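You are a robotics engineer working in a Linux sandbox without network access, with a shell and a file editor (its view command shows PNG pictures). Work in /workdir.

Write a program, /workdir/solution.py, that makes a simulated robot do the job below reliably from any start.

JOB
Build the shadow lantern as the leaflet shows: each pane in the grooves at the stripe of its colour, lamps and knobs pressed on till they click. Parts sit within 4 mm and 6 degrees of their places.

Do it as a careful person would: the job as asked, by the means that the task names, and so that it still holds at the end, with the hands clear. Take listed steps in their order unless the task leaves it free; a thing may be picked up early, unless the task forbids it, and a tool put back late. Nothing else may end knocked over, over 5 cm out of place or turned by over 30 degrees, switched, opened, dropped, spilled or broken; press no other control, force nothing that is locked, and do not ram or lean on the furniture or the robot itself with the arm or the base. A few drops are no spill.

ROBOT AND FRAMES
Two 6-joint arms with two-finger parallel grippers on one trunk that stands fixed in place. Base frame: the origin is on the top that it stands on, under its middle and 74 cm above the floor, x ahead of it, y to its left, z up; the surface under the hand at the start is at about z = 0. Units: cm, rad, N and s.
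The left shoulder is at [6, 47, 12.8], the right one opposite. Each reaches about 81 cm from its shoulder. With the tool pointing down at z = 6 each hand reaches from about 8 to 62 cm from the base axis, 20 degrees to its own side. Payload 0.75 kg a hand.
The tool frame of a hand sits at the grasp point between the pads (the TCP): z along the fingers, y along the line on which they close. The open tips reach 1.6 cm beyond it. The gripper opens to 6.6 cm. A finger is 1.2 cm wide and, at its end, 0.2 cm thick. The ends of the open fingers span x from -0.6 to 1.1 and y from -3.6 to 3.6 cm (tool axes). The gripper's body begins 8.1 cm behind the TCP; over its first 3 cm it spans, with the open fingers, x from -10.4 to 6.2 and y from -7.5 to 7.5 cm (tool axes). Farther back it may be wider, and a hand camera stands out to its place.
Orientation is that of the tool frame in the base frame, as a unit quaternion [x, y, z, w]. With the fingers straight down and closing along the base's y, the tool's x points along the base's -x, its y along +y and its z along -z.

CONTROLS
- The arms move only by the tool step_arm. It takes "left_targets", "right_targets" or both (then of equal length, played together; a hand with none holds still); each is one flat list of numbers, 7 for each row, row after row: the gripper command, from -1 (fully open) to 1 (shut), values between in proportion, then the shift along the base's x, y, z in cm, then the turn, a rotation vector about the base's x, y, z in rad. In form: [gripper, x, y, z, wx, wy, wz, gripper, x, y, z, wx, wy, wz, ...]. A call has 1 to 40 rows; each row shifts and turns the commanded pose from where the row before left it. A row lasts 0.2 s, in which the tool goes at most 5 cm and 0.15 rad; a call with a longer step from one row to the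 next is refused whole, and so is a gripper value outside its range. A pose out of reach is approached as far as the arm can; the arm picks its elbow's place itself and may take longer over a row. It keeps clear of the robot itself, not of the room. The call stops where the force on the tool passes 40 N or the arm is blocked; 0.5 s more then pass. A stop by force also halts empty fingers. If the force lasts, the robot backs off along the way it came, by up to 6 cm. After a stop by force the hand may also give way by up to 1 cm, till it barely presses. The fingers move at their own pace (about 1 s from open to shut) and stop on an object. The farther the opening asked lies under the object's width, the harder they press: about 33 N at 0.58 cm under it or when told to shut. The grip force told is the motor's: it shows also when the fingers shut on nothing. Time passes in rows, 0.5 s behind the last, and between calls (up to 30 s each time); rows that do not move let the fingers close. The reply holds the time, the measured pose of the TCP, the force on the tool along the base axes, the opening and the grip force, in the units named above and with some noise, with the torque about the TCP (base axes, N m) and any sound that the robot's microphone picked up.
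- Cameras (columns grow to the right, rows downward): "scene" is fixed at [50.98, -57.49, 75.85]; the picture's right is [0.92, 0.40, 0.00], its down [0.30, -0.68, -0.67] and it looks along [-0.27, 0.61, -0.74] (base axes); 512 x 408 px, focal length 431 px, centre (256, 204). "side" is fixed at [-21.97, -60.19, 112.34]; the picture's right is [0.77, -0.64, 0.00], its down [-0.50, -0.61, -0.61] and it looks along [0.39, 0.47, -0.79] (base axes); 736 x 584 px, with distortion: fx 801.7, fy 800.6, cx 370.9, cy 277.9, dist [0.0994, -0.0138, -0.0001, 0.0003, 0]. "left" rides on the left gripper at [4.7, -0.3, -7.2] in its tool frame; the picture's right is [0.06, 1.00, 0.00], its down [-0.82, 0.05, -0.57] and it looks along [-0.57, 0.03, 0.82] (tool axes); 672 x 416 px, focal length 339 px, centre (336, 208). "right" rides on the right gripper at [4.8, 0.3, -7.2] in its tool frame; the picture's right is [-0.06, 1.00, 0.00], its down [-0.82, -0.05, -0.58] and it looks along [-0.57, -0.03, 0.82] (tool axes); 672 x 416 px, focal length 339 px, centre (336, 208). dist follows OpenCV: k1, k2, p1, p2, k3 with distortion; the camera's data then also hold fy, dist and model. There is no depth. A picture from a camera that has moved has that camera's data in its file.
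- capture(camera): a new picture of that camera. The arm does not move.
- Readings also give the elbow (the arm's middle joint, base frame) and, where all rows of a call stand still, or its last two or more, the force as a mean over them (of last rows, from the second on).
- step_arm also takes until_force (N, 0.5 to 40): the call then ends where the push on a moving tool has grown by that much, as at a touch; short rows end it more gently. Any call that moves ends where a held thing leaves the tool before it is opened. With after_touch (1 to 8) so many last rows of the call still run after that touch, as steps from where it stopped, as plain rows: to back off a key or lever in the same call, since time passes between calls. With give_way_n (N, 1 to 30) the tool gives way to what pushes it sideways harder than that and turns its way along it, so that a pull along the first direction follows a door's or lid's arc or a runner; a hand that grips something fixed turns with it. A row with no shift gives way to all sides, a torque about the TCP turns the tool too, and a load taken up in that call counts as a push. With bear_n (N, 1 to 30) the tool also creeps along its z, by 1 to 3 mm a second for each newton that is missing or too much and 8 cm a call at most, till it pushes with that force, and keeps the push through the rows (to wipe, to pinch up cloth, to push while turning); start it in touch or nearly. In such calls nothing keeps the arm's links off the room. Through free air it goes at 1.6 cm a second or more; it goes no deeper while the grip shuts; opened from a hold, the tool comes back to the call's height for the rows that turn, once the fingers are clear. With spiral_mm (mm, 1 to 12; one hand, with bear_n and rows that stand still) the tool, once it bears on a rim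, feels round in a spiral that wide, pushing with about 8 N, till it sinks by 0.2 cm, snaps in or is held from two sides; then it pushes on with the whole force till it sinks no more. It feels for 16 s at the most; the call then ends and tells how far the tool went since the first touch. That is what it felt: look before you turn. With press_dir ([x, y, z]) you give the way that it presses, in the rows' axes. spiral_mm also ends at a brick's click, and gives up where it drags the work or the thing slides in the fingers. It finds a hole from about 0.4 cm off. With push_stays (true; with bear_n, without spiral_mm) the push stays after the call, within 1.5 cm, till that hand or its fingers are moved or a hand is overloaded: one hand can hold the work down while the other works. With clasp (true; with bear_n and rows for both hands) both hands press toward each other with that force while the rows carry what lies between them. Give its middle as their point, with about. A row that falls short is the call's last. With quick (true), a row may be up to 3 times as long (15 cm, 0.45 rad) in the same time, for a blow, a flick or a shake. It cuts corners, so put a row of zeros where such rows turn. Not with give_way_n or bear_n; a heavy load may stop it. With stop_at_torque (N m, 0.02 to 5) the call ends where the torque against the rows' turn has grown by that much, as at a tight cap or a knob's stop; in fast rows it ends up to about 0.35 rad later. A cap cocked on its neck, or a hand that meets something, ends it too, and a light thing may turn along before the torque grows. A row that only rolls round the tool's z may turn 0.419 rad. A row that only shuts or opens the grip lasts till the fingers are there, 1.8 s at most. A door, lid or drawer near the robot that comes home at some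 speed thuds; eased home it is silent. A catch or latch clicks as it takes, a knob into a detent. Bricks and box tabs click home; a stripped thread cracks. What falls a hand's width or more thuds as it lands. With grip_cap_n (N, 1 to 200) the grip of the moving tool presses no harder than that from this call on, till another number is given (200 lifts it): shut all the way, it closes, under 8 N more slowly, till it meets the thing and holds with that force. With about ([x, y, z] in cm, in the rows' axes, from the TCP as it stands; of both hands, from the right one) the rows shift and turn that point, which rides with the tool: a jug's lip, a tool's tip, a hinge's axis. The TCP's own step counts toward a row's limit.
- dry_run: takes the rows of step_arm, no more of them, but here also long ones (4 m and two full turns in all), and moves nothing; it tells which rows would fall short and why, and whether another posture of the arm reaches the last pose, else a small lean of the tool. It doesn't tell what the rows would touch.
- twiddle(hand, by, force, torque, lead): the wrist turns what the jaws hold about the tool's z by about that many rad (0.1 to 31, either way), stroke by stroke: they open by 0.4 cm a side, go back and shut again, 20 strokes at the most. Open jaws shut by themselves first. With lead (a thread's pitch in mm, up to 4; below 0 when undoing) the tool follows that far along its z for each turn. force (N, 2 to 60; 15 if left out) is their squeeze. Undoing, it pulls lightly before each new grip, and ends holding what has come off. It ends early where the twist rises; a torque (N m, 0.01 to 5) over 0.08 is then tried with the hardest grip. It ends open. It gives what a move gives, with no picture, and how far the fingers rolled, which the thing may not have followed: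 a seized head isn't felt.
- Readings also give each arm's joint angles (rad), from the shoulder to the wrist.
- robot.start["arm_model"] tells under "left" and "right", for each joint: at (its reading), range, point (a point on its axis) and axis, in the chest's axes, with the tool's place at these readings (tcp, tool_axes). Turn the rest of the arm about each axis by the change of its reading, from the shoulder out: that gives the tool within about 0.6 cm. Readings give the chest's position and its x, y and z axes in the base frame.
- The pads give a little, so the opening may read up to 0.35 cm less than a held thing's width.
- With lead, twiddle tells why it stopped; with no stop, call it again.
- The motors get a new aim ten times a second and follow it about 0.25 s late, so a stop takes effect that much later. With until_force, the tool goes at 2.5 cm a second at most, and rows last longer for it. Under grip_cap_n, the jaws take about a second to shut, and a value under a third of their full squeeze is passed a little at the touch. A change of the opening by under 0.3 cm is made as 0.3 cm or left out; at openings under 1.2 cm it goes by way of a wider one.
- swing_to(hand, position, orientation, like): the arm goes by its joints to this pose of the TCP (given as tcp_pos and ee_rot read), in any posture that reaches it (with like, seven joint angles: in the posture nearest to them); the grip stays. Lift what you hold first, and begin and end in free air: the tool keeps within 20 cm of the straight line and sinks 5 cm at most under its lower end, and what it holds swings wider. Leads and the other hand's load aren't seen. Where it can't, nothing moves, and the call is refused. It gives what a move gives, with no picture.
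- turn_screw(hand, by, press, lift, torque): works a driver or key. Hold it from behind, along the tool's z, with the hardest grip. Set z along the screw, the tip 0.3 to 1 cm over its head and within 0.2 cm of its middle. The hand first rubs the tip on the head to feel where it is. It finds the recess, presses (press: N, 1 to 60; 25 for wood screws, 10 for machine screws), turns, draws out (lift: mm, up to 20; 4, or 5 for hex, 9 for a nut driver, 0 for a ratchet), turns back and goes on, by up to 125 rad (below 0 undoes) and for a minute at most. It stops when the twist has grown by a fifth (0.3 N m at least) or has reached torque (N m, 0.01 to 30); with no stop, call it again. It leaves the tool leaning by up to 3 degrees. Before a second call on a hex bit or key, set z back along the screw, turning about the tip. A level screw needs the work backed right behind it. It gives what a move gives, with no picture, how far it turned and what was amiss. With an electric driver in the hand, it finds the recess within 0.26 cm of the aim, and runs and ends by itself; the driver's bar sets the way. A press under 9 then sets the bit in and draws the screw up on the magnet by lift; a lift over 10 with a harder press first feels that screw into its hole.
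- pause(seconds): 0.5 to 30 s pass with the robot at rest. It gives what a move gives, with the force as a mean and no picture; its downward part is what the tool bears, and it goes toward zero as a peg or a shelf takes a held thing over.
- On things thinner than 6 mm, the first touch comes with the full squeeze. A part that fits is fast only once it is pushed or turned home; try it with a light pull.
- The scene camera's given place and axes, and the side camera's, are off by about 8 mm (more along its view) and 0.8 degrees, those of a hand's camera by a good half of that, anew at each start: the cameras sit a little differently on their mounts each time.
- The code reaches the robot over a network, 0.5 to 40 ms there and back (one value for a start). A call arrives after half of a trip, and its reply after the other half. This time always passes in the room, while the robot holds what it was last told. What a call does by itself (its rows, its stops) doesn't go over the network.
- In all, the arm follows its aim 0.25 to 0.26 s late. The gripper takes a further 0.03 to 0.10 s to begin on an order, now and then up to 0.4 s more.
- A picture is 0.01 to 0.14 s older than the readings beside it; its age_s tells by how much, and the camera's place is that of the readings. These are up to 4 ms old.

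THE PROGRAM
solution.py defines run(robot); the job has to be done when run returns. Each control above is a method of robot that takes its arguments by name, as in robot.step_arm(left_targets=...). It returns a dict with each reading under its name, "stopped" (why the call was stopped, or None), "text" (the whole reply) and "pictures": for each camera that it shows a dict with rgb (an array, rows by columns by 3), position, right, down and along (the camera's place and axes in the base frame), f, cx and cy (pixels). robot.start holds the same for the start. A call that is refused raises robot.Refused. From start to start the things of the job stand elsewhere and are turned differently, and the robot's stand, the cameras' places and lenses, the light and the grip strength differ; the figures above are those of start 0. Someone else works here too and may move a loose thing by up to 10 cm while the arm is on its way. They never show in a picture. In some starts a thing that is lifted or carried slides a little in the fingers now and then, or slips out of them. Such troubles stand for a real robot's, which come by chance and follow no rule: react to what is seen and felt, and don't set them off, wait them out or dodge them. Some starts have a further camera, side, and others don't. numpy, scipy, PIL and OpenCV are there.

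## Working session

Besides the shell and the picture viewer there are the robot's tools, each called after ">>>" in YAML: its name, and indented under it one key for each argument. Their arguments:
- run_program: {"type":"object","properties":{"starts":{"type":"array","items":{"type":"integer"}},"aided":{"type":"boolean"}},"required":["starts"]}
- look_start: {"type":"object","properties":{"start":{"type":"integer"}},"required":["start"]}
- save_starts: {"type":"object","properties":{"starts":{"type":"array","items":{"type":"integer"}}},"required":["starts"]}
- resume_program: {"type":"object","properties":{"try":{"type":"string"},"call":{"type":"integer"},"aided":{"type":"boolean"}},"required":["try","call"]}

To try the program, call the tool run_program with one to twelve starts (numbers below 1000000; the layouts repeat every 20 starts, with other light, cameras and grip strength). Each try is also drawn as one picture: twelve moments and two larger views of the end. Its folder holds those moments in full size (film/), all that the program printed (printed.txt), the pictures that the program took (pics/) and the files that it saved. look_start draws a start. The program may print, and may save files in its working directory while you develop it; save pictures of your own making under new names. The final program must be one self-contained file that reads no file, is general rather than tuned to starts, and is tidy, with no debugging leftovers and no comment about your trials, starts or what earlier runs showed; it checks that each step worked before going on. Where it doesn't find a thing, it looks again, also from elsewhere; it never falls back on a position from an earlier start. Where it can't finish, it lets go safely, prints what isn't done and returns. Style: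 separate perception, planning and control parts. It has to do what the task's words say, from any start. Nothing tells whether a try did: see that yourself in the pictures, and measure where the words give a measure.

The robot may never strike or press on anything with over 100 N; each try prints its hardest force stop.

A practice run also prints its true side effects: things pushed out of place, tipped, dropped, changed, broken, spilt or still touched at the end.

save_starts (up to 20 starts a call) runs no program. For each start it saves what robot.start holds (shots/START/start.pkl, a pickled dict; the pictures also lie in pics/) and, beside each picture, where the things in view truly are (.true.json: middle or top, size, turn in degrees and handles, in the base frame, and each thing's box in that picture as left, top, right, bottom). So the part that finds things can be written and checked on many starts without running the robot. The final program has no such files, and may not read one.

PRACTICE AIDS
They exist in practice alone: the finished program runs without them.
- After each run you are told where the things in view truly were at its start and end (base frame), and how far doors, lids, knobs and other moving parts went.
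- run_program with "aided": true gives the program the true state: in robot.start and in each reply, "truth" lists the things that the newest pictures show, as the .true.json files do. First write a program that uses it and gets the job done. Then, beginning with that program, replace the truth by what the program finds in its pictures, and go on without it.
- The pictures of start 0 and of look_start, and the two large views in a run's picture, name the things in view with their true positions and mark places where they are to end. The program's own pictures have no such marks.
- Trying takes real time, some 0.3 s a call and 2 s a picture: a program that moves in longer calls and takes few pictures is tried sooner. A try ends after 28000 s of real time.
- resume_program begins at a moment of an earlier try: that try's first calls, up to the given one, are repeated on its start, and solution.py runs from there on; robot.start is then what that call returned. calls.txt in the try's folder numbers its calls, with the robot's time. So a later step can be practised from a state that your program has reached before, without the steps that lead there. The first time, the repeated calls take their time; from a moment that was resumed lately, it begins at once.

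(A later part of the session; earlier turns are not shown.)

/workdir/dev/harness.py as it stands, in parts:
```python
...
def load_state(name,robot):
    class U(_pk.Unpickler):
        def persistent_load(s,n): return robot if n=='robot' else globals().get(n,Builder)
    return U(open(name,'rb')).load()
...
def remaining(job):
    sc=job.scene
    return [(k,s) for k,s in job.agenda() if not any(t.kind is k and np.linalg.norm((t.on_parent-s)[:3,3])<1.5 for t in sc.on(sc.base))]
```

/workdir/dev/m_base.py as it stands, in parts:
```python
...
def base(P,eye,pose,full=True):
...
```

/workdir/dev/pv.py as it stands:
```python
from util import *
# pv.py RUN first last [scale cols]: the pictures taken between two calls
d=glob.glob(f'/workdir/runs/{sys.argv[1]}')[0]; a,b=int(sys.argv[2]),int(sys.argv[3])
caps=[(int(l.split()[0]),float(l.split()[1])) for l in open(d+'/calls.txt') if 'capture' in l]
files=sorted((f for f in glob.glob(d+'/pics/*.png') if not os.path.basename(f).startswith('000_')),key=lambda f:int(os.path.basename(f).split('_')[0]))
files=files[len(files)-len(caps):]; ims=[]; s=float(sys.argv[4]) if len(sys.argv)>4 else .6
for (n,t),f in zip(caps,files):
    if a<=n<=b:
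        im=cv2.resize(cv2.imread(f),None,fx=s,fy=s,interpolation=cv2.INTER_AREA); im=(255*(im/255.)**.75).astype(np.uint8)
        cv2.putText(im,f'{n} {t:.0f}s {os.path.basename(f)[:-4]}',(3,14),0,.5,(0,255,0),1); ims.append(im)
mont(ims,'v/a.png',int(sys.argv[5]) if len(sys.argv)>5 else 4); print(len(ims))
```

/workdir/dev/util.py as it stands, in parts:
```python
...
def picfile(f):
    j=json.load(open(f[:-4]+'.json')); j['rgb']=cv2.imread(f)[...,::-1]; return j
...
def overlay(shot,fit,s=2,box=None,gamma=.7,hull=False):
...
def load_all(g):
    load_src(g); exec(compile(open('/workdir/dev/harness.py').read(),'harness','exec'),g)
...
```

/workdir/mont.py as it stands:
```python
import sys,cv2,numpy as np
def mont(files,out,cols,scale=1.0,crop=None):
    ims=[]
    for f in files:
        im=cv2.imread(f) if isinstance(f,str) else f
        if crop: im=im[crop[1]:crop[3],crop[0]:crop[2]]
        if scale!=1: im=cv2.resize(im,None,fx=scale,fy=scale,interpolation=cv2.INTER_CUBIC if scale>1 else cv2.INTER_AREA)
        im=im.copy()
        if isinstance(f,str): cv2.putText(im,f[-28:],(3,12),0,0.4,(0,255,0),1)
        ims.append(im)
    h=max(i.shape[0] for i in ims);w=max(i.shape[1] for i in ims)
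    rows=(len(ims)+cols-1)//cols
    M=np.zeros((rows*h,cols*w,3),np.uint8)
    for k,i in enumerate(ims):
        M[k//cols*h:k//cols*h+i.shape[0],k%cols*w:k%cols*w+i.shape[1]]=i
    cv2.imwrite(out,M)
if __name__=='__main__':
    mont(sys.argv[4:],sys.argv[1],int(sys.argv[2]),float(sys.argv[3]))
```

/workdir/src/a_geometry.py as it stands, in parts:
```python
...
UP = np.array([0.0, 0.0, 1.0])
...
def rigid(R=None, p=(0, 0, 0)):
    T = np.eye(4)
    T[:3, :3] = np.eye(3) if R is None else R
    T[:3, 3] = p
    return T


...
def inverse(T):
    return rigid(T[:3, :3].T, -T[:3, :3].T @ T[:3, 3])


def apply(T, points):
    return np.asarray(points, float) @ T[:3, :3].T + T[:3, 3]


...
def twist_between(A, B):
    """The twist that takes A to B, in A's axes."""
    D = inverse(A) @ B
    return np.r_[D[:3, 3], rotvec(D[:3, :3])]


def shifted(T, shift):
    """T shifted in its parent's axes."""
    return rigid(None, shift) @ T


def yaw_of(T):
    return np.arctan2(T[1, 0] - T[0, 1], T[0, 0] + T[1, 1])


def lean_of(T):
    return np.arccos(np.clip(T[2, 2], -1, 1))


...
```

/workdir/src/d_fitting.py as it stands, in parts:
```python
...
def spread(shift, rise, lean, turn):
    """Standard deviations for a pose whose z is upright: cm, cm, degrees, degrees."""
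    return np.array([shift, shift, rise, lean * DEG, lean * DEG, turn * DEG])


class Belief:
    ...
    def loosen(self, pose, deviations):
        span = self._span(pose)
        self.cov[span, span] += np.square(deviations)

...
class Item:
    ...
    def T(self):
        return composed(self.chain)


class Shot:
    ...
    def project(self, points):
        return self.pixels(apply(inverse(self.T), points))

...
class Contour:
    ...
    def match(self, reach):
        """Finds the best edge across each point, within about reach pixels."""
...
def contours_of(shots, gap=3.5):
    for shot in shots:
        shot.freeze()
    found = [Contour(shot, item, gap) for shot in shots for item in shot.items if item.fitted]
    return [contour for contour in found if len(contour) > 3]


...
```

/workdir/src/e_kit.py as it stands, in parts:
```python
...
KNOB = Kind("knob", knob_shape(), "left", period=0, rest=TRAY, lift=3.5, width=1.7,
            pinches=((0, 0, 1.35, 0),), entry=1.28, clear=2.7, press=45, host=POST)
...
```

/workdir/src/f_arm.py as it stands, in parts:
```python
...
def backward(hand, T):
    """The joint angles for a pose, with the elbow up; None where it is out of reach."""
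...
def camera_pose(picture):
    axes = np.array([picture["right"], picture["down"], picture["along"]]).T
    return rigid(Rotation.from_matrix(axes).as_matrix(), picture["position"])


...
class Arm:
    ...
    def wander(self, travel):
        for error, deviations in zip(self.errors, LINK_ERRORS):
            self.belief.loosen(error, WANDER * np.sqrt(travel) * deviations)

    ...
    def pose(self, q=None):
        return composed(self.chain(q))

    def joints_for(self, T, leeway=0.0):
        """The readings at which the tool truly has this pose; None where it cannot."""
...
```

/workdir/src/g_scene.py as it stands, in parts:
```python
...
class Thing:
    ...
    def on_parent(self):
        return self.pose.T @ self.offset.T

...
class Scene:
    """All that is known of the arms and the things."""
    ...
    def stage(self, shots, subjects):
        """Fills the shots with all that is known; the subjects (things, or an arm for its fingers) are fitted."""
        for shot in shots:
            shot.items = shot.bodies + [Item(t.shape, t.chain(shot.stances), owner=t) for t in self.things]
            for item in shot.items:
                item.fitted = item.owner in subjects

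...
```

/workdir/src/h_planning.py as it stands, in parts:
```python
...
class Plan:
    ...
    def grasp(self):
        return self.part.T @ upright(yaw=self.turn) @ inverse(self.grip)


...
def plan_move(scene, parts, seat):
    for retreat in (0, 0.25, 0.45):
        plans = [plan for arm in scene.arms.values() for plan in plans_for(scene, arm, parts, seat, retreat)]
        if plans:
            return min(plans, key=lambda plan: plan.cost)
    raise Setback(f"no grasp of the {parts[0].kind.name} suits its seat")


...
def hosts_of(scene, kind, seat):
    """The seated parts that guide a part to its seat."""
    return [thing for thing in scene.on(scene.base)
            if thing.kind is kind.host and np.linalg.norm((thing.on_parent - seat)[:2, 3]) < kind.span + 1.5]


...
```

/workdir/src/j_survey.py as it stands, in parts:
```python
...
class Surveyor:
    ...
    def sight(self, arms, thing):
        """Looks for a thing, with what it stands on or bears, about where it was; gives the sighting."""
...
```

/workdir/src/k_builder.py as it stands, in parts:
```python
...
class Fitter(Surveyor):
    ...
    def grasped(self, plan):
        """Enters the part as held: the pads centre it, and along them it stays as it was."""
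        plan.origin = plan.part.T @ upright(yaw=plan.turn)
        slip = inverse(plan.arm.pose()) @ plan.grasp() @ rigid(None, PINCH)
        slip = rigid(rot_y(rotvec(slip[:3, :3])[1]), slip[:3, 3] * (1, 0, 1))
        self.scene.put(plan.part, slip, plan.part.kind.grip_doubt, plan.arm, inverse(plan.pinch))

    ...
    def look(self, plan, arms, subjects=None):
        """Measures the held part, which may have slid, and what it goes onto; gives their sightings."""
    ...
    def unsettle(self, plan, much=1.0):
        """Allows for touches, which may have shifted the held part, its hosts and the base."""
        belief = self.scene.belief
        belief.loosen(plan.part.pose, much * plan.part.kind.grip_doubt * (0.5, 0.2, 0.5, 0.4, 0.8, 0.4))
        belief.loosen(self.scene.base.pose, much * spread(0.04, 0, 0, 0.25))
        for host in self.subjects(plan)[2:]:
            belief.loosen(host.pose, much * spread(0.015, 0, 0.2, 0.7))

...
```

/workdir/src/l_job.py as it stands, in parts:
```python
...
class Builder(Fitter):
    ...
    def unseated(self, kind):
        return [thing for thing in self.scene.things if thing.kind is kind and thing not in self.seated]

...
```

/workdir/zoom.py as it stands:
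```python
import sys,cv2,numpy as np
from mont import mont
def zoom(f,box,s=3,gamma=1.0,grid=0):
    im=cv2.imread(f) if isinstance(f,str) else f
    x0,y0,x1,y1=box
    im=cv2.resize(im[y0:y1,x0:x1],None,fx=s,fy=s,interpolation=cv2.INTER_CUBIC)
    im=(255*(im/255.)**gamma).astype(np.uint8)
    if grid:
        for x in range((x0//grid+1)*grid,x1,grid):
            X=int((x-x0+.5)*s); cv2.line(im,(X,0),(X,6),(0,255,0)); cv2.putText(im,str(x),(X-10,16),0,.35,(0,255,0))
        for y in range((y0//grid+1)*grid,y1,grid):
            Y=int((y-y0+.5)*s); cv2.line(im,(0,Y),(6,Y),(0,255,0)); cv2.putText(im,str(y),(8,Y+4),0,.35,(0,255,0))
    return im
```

View /workdir/v/a.png

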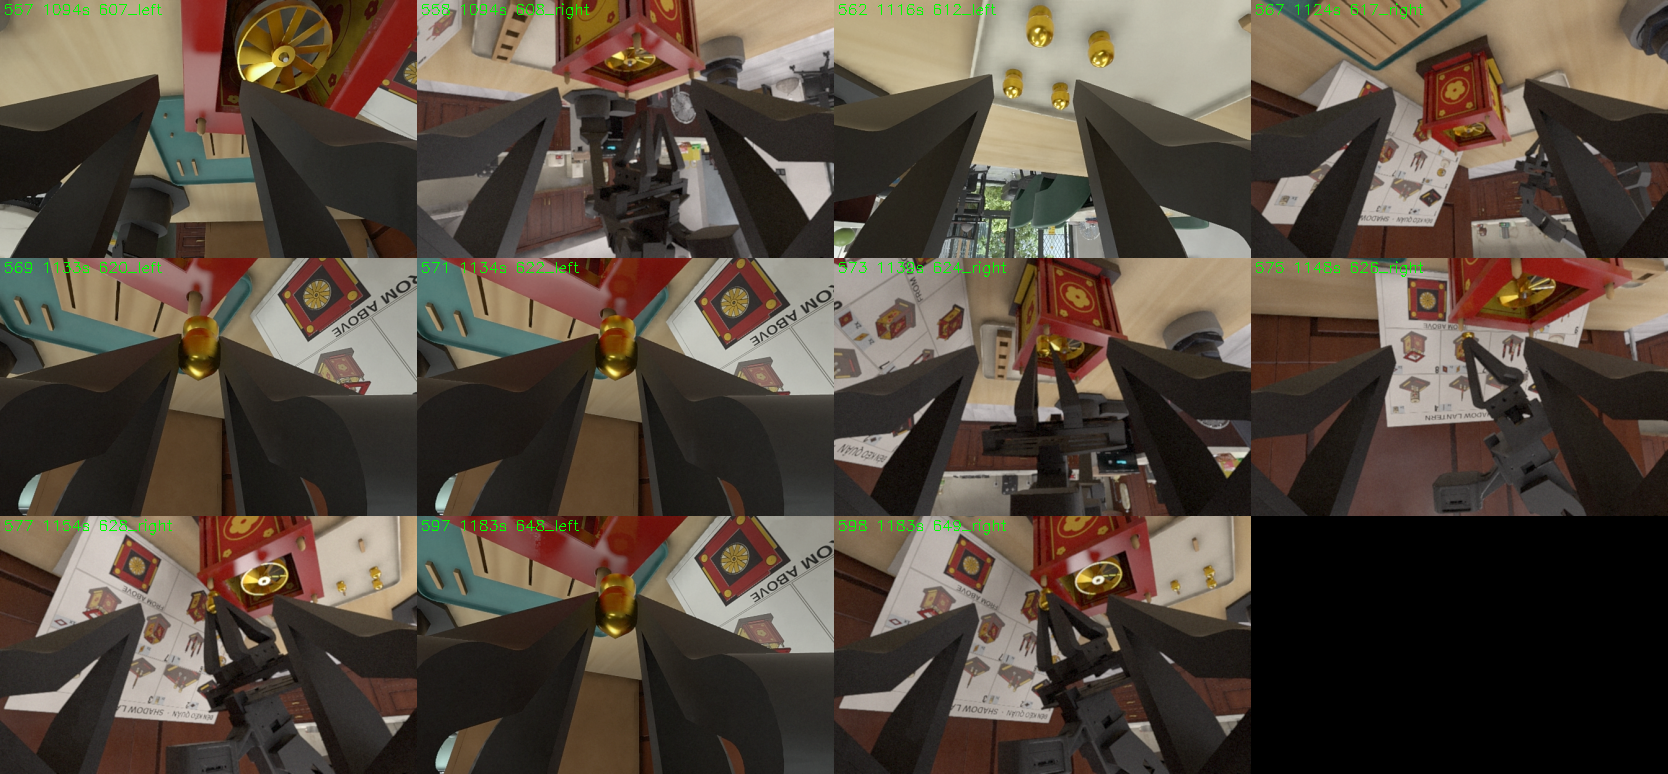

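```bash
cd /workdir; sed -n 75,150p src/f_arm.py; cat runs/054_start1020/pics/622_left.json; ls runs/055_start1020/*.pkl; cat dev/sh.py; grep -n -B1 -A16 "def post_shape\|def frame_shape" src/c_parts.py
```

```text
def read_joints(reply, hand):
    """The joint angles that best suit both their own rounded readings and the tool's pose."""
    q = np.delete(reply[hand + "_joint angles"], 2) * MIRROR[hand]
    read, nominal = read_pose(reply, hand), forward(hand, q)
    miss = np.r_[read[:3, 3] - nominal[:3, 3], rotvec(read[:3, :3] @ nominal[:3, :3].T)] / POSE_NOISE
    slope = jacobian(hand, q, nominal[:3, 3]) / POSE_NOISE[:, None]
    return q + np.linalg.solve(slope.T @ slope + np.eye(6) / JOINT_NOISE ** 2, slope.T @ miss)


def camera_pose(picture):
    axes = np.array([picture["right"], picture["down"], picture["along"]]).T
    return rigid(Rotation.from_matrix(axes).as_matrix(), picture["position"])


def tool_turn(azimuth, tilt):
    """The fingers lean from straight down toward the azimuth, with the camera behind them."""
    return rot_z(azimuth) @ rot_y(-tilt) @ DOWN


class Arm:
    """What is known of one arm: its readings, the errors of its links and its camera's mount."""

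    def __init__(self, hand, belief, start):
        self.hand, self.belief = hand, belief
        self.errors = [belief.add(np.eye(4), deviations) for deviations in LINK_ERRORS]
        picture = start["pictures"][hand]
        self.lens = {key: picture[key] for key in ("f", "cx", "cy")}
        self.nominal_mount = inverse(read_pose(start, hand)) @ camera_pose(picture)
        self.mount = belief.add(self.nominal_mount, MOUNT_ERROR)
        self.jitters, self.noted, self.trail = [], None, []
        self.read(start)

    def read(self, reply):
        self.angles, self.q = reply[self.hand + "_joint angles"], read_joints(reply, self.hand)
        self.gap = reply[self.hand + "_finger_gap"]
        self.force = np.array(reply[self.hand + "_ft_force"])

    def chain(self, q=None):
        nominal = links(self.hand, self.q if q is None else q)
        return tuple(pose for link, error in zip(nominal, self.errors) for pose in (Pose(link), error))

    def wander(self, travel):
        for error, deviations in zip(self.errors, LINK_ERRORS):
            self.belief.loosen(error, WANDER * np.sqrt(travel) * deviations)

    def stance(self):
        """The chain for the present readings, with their small error as an uncertain pose."""
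        travel = np.abs(self.q - self.noted[0]).max() if self.noted else 0
        if not self.noted or travel > 0.0025:
            self.wander(travel)
            self.jitters.append(self.belief.add(np.eye(4), READING_ERROR))
            if len(self.jitters) > 6:
                self.belief.drop(self.jitters.pop(0))
            self.noted = self.q, self.chain() + (self.jitters[-1],)
        return self.noted[1]

    def pose(self, q=None):
        return composed(self.chain(q))

    def joints_for(self, T, leeway=0.0):
        """The readings at which the tool truly has this pose; None where it cannot."""
        nominal = shifted(T, 2 * unit(SHOULDERS[self.hand] - T[:3, 3]))
        for _ in range(3):
            q = backward(self.hand, nominal)
            if q is None:
                return None
            nominal = T @ inverse(self.pose(q)) @ nominal
        q = backward(self.hand, nominal)
        return q if q is not None and within_range(q, leeway) else None

    def items(self, chain, own_view):
        fingers = [Item(shape, chain + (Pose(upright(y=side * self.gap / 2)),), False, 0.12, self)
                   for side, shape in FINGERS.items()]
        return fingers if own_view else fingers + [Item(PALM, chain, False, 0.3), Item(FOREARM, chain[:8], False, 0.3)]
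{"position": [32.05, -2.38, 21.65], "right": [0.9113, 0.4116, -0.0002], "down": [0.187, -0.4132, 0.8912], "along": [0.3668, -0.8123, -0.4535], "f": 338.7, "cx": 336.0, "cy": 208.0, "age_s": 0.033}runs/055_start1020/log.pkl
runs/055_start1020/s102.pkl
runs/055_start1020/s120.pkl
runs/055_start1020/s135.pkl
runs/055_start1020/s151.pkl
runs/055_start1020/s170.pkl
runs/055_start1020/s186.pkl
runs/055_start1020/s202.pkl
runs/055_start1020/s222.pkl
runs/055_start1020/s260.pkl
runs/055_start1020/s281.pkl
runs/055_start1020/s299.pkl
runs/055_start1020/s317.pkl
runs/055_start1020/s328.pkl
runs/055_start1020/s344.pkl
runs/055_start1020/s357.pkl
runs/055_start1020/s375.pkl
runs/055_start1020/s403.pkl
runs/055_start1020/s420.pkl
runs/055_start1020/s443.pkl
runs/055_start1020/s461.pkl
runs/055_start1020/s486.pkl
runs/055_start1020/s504.pkl
runs/055_start1020/s528.pkl
runs/055_start1020/s53.pkl
runs/055_start1020/s549.pkl
runs/055_start1020/s564.pkl
runs/055_start1020/s581.pkl
runs/055_start1020/s600.pkl
runs/055_start1020/s616.pkl
runs/055_start1020/s633.pkl
runs/055_start1020/s649.pkl
runs/055_start1020/s664.pkl
runs/055_start1020/s679.pkl
runs/055_start1020/s69.pkl
runs/055_start1020/s694.pkl
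runs/055_start1020/s84.pkl
import re,glob,sys,numpy as np
S={}
for d in sorted(sum((glob.glob(f'/workdir/runs/{a}*') for a in sys.argv[1:]),[])):
    try: L=open(d+'/out.txt')
    except OSError: continue
    for l in L:
        if ' cost ' in l: k=l.split()[0][:3].replace('yel','red'); hand='left' if ' left ' in l else 'right'
        m=re.search(r'look (\w+) \[\[([\d.]+), ([\d.]+)\]',l)
        if m: S.setdefault((k,'own' if m[1]==hand else 'other'),[]).append((float(m[2]),float(m[3])))
        m=re.search(r'confirm \[? *([\d.]+) +([\d.]+)',l)
        if m: S.setdefault((k,'confirm'),[]).append((float(m[1]),float(m[2])))
for k in dict.fromkeys(k for k,_ in S):
    print(k,'  '.join(f"{w} n{len(S[k,w])} pts{np.median([p for _,p in S[k,w]]):.0f} q5/25/50 {np.round(np.percentile([s for s,_ in S[k,w]],[5,25,50]),2)}" for w in ('own','other','confirm') if (k,w) in S))
61-
62:def post_shape():
63-    """A square bar with a groove in each face and a pin on top."""
64-    shape, half, top = Shape(glossy=True), 0.877, 12.68
65-    shape.box((-half, -half, 0), (half, half, top), RED)
66-    for k, side in itertools.product(range(4), (1, -1)):
67-        out, across = heading(k * np.pi / 2), side * heading((k + 1) * np.pi / 2)
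68-        foot = half * out + 0.225 * across
69-        shape.line(foot + 1.9 * UP, foot + top * UP, out, out, BRIGHT, across, 0.4)
70-    shape.turned([(0.3, top), (0.3, 14.52), (0.1, 14.85)], ANY)
71-    return shape.done()
72-
73-
74-def pane_shape(kind, print_kind):
75-    """A plate with five-petalled blossoms printed on both faces."""
76-    shape, skin, height = Shape(), 0.145, 10.72
77-    shape.box((-skin, -4.35, 0), (skin, 4.35, height), kind)
78-    blossoms = [(0, 0, 1, 30)] + [(2.43 * y, 3.755 * z, 0.3, 15) for y, z in itertools.product((1, -1), repeat=2)]
--
87-
88:def frame_shape():
89-    shape, outer, inner, top = Shape(glossy=True), 6.06, 3.9, 0.78
90-    shape.box((-outer, -outer, 0), (outer, outer, top), RED, opaque=False)
91-    for k in range(4):
92-        R = rot_z(k * np.pi / 2)
93-        shape.solid([R @ p for p in itertools.product((inner, outer), (-outer, outer), (0, top))])
94-        for z, face in ((top, UP), (0, -UP)):
95-            shape.line(R @ (inner, -inner, z), R @ (inner, inner, z), face, -R[:, 0], RED)
96-        shape.spot(*R @ (4.9, 4.9, top), 0.355, DARK)
97-    return shape.done()
98-
99-
100-def knob_shape():
101-    shape = Shape()
102-    shape.turned([(0.74, 0), (0.74, 0.41)], GOLD)
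103-    shape.turned([(0.66, 0.58), (0.85, 1.02), (0.85, 1.7), (0.58, 2.08), (0.1, 2.42)], GOLD, opaque=False)
104-    shape.turned([(0.78, 0.7), (0.78, 1.8), (0.2, 2.45)], None)
```

```bash
cd /workdir; cat > dev/q1.py <<'E'
from util import *; load_all(globals())
D='/workdir/runs/054_start1020/pics/'
class Fake:
    Refused=Exception; n=first=0; clock=0; truth=[]
    def capture(s,camera):
        f=s.queue.pop(0); assert camera in f,(camera,f); s.lastfile=f; return {'pictures':{camera:picfile(D+f+'.png')}}
rb=Fake(); job,plan=load_state('/workdir/runs/055_start1020/s564.pkl',rb); job.__class__=Builder; sc=job.scene
job.seated.append(plan.part); L,R=sc.arms['left'],sc.arms['right']
def at(arm,f): arm.q=backward(arm.hand,camera_pose(picfile(D+f+'.png'))@inverse(arm.nominal_mount))
ims=[]
orig=Scene.study
def study(self,shots,subjects,method=Fit):
    r=orig(self,shots,subjects,method)
    self.stage(shots,subjects); cs=contours_of(shots)
    for c in cs: c.match(1.5)
    for sh in shots:
        if plan.part.kind is KNOB and plan.part.held:
            u=sh.project(apply(plan.part.T,0*UP)).astype(int); u=np.clip(u,(66,60),(606,356))
            im=overlay(sh,cs,3,(u[0]-66,u[1]-60,u[0]+66,u[1]+60)).copy(); cv2.putText(im,rb.lastfile+' '+sh.arm.hand,(3,14),0,.5,(255,255,255),1); ims.append(im)
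    return r
Scene.study=study
kind,seat=remaining(job)[0]
# as after the frame
at(L,'607_left'); at(R,'608_right'); rb.queue=['607_left','608_right']; sc.belief.loosen(sc.base.pose,spread(.1,0,0,.5)); job.sight(job.drives,plan.part)
plan=plan_move(sc,job.unseated(KNOB),seat); print(plan.part.middle,np.degrees(np.arccos(-plan.pinch[2,2])))
at(R,'617_right'); at(L,'612_left'); L.gap=3.3; rb.queue=['612_left']; job.sight([L],plan.part)
L.q=L.joints_for(plan.grasp()); L.gap=1.53; job.grasped(plan); L.q=L.joints_for(shifted(L.pose(),3.5*UP))
rb.queue=['617_right']; job.sight([R],sc.base)
sc.belief.loosen(plan.part.pose,.5*KNOB.grip_doubt); sc.belief.loosen(sc.base.pose,spread(0.05,0,0,0.3))
for fs in (['620_left'],['622_left'],['624_right'],['626_right'],['628_right'],['648_left','649_right'],['657_left'],['659_right'],['661_right'],['663_right'],['672_left','673_right']):
    if len(fs)>1: job.unsettle(plan)
    if fs==['657_left']: job.unsettle(plan,2); L.wander(1)
    rb.queue=list(fs); print(fs); job.look(plan,[sc.arms[f.split('_')[1]] for f in fs])
    print('      base',sc.base.T[:3,3],np.degrees(yaw_of(sc.base.T)).round(2),'post',[np.round(twist_between(rigid(h.on_parent[:3,:3],h.seat),h.on_parent),3) for h in hosts_of(sc,KNOB,plan.seat)], 'lean',np.degrees(lean_of(hosts_of(sc,KNOB,plan.seat)[0].on_parent)).round(2))
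mont(ims,'v/a.png',4)
E
dev/p dev/q1.py 2>&1 | cut -c1-250
```

```text
      jump! 39/31      jump 3/66      jump -0/32      jump 4/64  spot left right top frame [[0.0, 0.0], [0.0, 0.0], [0.99, 95.0], [0.76, 50.0], [0.0, 0.0], [0.64, 14.0], [0.49, 35.0], [0.89, 159.0], [0.0, 0.0], [0.0, 0.0], [0.73, 46.0], [0.84, 91.0],
[24.52  21.665  1.624] 35.0
  spot left knob [[0.87, 52.0]] [24.541 21.613  1.618]
      jump 7/47      jump 1/43      jump -1/36  spot right base [[0.98, 115.0], [0.8, 5.0], [0.8, 5.0], [1.0, 61.0], [0.82, 17.0], [1.0, 4.0], [0.0, 0.0], [0.84, 32.0], [0.0, 0.0], [0.0, 0.0], [0.77, 97.0], [0.54, 124.0], [0.75, 8.0], [0.36, 59.0], [
['620_left']
  look left [[0.86, 32.0], [0.0, 0.0], [1.0, 8.0]] doubt 0.238 grip [-0.076 -0.001  0.211 -0.    -0.006  0.   ] off [ 1.6  7.1 11.7 95.9 37.6 -2.1]
      base [31.347 -4.399 -0.163] 170.88 post [array([0.004, 0.007, 0.033, 0.   , 0.   , 0.   ])] lean 0.08
['622_left']
  look left [[0.86, 32.0], [0.0, 0.0], [0.0, 0.0]] doubt 0.243 grip [-0.078 -0.     0.22  -0.001 -0.009  0.   ] off [ 2.4  7.3  1.  97.6 34.8 -0.7]
      base [31.347 -4.399 -0.163] 170.88 post [array([0.004, 0.007, 0.033, 0.   , 0.   , 0.   ])] lean 0.08
['624_right']
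      jump 2/22  look right [[0.85, 22.0], [1.0, 97.0], [0.84, 149.0]] doubt 0.128 grip [-0.078  0.     0.219 -0.001 -0.009  0.001] off [ 2.7  7.6  1.8 94.  38.3  2.2]
      base [31.317 -4.404 -0.167] 170.79 post [array([0.004, 0.008, 0.034, 0.   , 0.   , 0.   ])] lean 0.08
['626_right']
      jump 2/11  look right [[0.76, 17.0], [0.0, 0.0], [0.84, 72.0]] doubt 0.056 grip [-0.079  0.     0.22  -0.001 -0.008  0.   ] off [ 2.6  8.   1.7 95.9 39.3  2.3]
      base [31.318 -4.408 -0.168] 170.79 post [array([0.003, 0.008, 0.033, 0.   , 0.   , 0.   ])] lean 0.08
['628_right']
      jump 6/13  look right [[0.92, 19.0], [0.0, 5.0], [0.91, 94.0]] doubt 0.051 grip [-0.078  0.     0.218 -0.001 -0.009  0.   ] off [ 2.5  8.1  1.6 95.7 38.4  2. ]
      base [31.333 -4.413 -0.168] 170.79 post [array([0.003, 0.008, 0.033, 0.   , 0.   , 0.   ])] lean 0.08
['648_left', '649_right']
      jump 3/10      jump 12/13      jump -2/13  look left right [[0.81, 52.0], [0.03, 8.0], [0.77, 96.0]] doubt 0.105 grip [-0.078  0.002  0.224 -0.002 -0.012  0.001] off [ 3.1  7.9  2.  93.7 32.1 -2.9]
      base [31.339 -4.415 -0.168] 170.8 post [array([0.004, 0.009, 0.033, 0.   , 0.   , 0.   ])] lean 0.16
['657_left']
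  look left [[0.93, 33.0], [0.0, 0.0], [0.0, 0.0]] doubt 0.380 grip [-0.076  0.003  0.223 -0.002 -0.02   0.001] off [ 3.1  5.9  1.6 84.3 29.1 -4.6]
      base [31.338 -4.415 -0.168] 170.8 post [array([0.004, 0.009, 0.033, 0.   , 0.   , 0.   ])] lean 0.16
['659_right']
  look right [[0.88, 24.0], [0.0, 0.0], [0.88, 55.0]] doubt 0.263 grip [-0.074  0.003  0.218 -0.003 -0.022  0.002] off [ 3.   6.6  1.4 84.3 26.5 -6.3]
      base [31.346 -4.42  -0.17 ] 170.86 post [array([0.005, 0.009, 0.033, 0.   , 0.   , 0.   ])] lean 0.28
['661_right']
  look right [[0.89, 27.0], [0.0, 0.0], [0.98, 65.0]] doubt 0.129 grip [-0.072  0.003  0.214 -0.002 -0.023  0.002] off [ 2.8  6.5  2.  81.9 26.  -5.8]
      base [31.354 -4.408 -0.17 ] 170.84 post [array([0.004, 0.01 , 0.033, 0.   , 0.   , 0.   ])] lean 0.28
['663_right']
  look right [[1.0, 21.0], [0.0, 0.0], [0.87, 64.0]] doubt 0.079 grip [-0.07   0.003  0.21  -0.002 -0.024  0.002] off [ 3.4  7.7  1.9 81.8 26.4 -5.2]
      base [31.354 -4.406 -0.172] 170.87 post [array([0.005, 0.01 , 0.033, 0.   , 0.   , 0.   ])] lean 0.5
['672_left', '673_right']
      jump 3/10  look left right [[0.77, 56.0], [0.0, 0.0], [0.89, 71.0]] doubt 0.053 grip [-0.083  0.002  0.24  -0.002 -0.028  0.001] off [ 3.4  1.8  5.9 56.9 26.8 -8. ]
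      base [31.346 -4.393 -0.173] 170.98 post [array([0.004, 0.01 , 0.033, 0.   , 0.   , 0.   ])] lean 0.29
```

View /workdir/v/a.png

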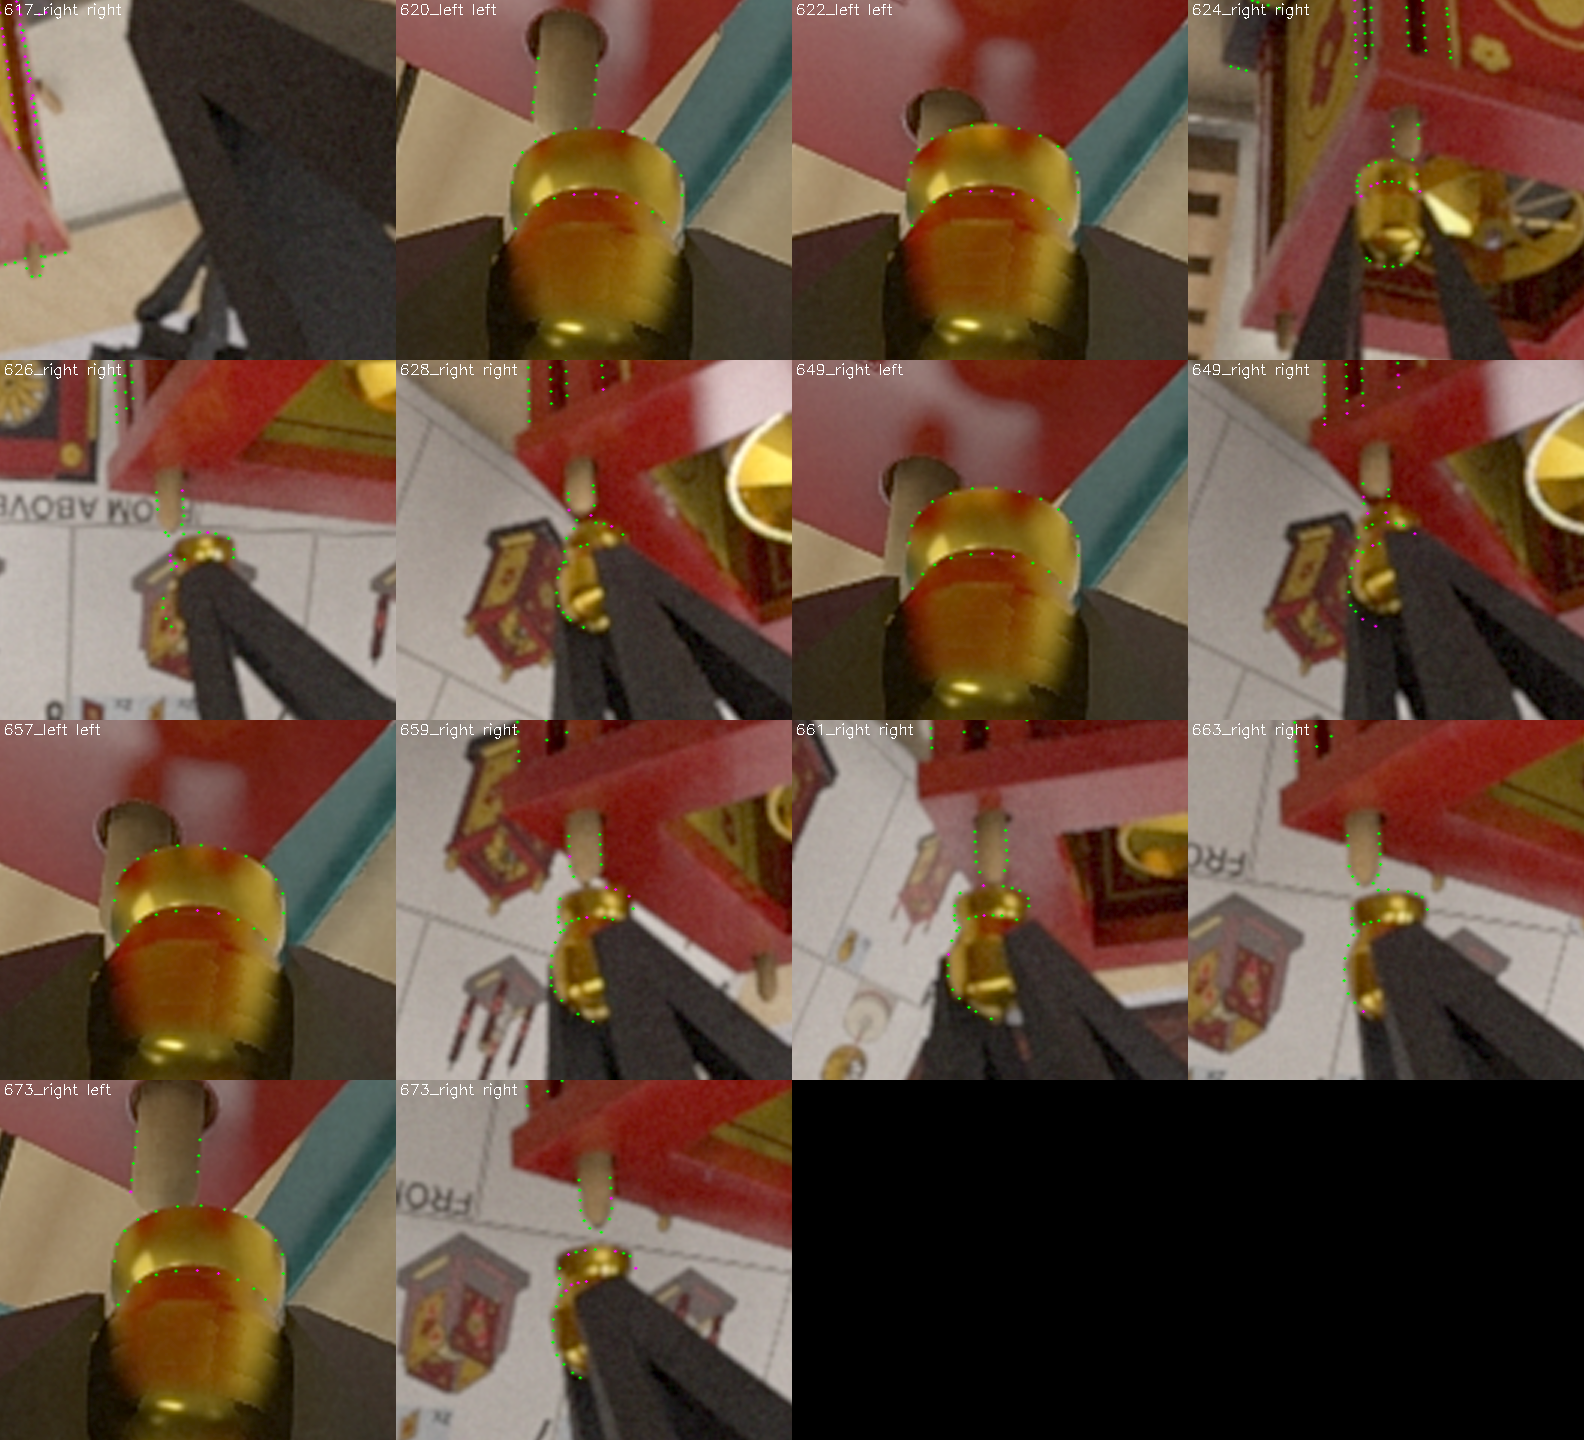

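```bash
cd /workdir; sed -n 505,560p runs/054_start1020/calls.txt | awk '{printf "%s %s %s | ", $1,$2,substr($4,1,4)}'; dev/p dev/pv.py 054_start1020 515 558 0.6 4
```

```text
505 1007.2 step | 506 1008.4 step | 507 1008.4 capt | 508 1008.4 capt | 509 1009.6 step | 510 1011.0 step | 511 1012.5 step | 512 1014.3 step | 513 1016.0 step | 514 1017.8 step | 515 1019.5 step | 516 1021.2 step | 517 1022.9 step | 518 1024.7 step | 519 1026.4 step | 520 1028.1 step | 521 1029.6 step | 522 1030.5 step | 523 1032.7 step | 524 1034.8 step | 525 1034.8 capt | 526 1034.8 capt | 527 1044.0 step | 528 1045.4 step | 529 1049.5 step | 530 1050.6 step | 531 1050.6 capt | 532 1053.1 step | 533 1055.2 step | 534 1056.3 step | 535 1058.2 step | 536 1058.2 capt | 537 1065.2 step | 538 1065.2 capt | 539 1067.2 step | 540 1067.2 capt | 541 1071.3 step | 542 1071.3 capt | 543 1077.0 step | 544 1077.0 capt | 545 1080.2 step | 546 1081.5 step | 547 1082.6 step | 548 1082.7 capt | 549 1082.7 capt | 550 1084.3 step | 551 1085.6 step | 552 1087.2 step | 553 1088.7 step | 554 1089.6 step | 555 1091.7 step | 556 1094.0 step | 557 1094.0 capt | 558 1094.0 capt | 559 1109.7 step | 560 1115.3 step | 12
```

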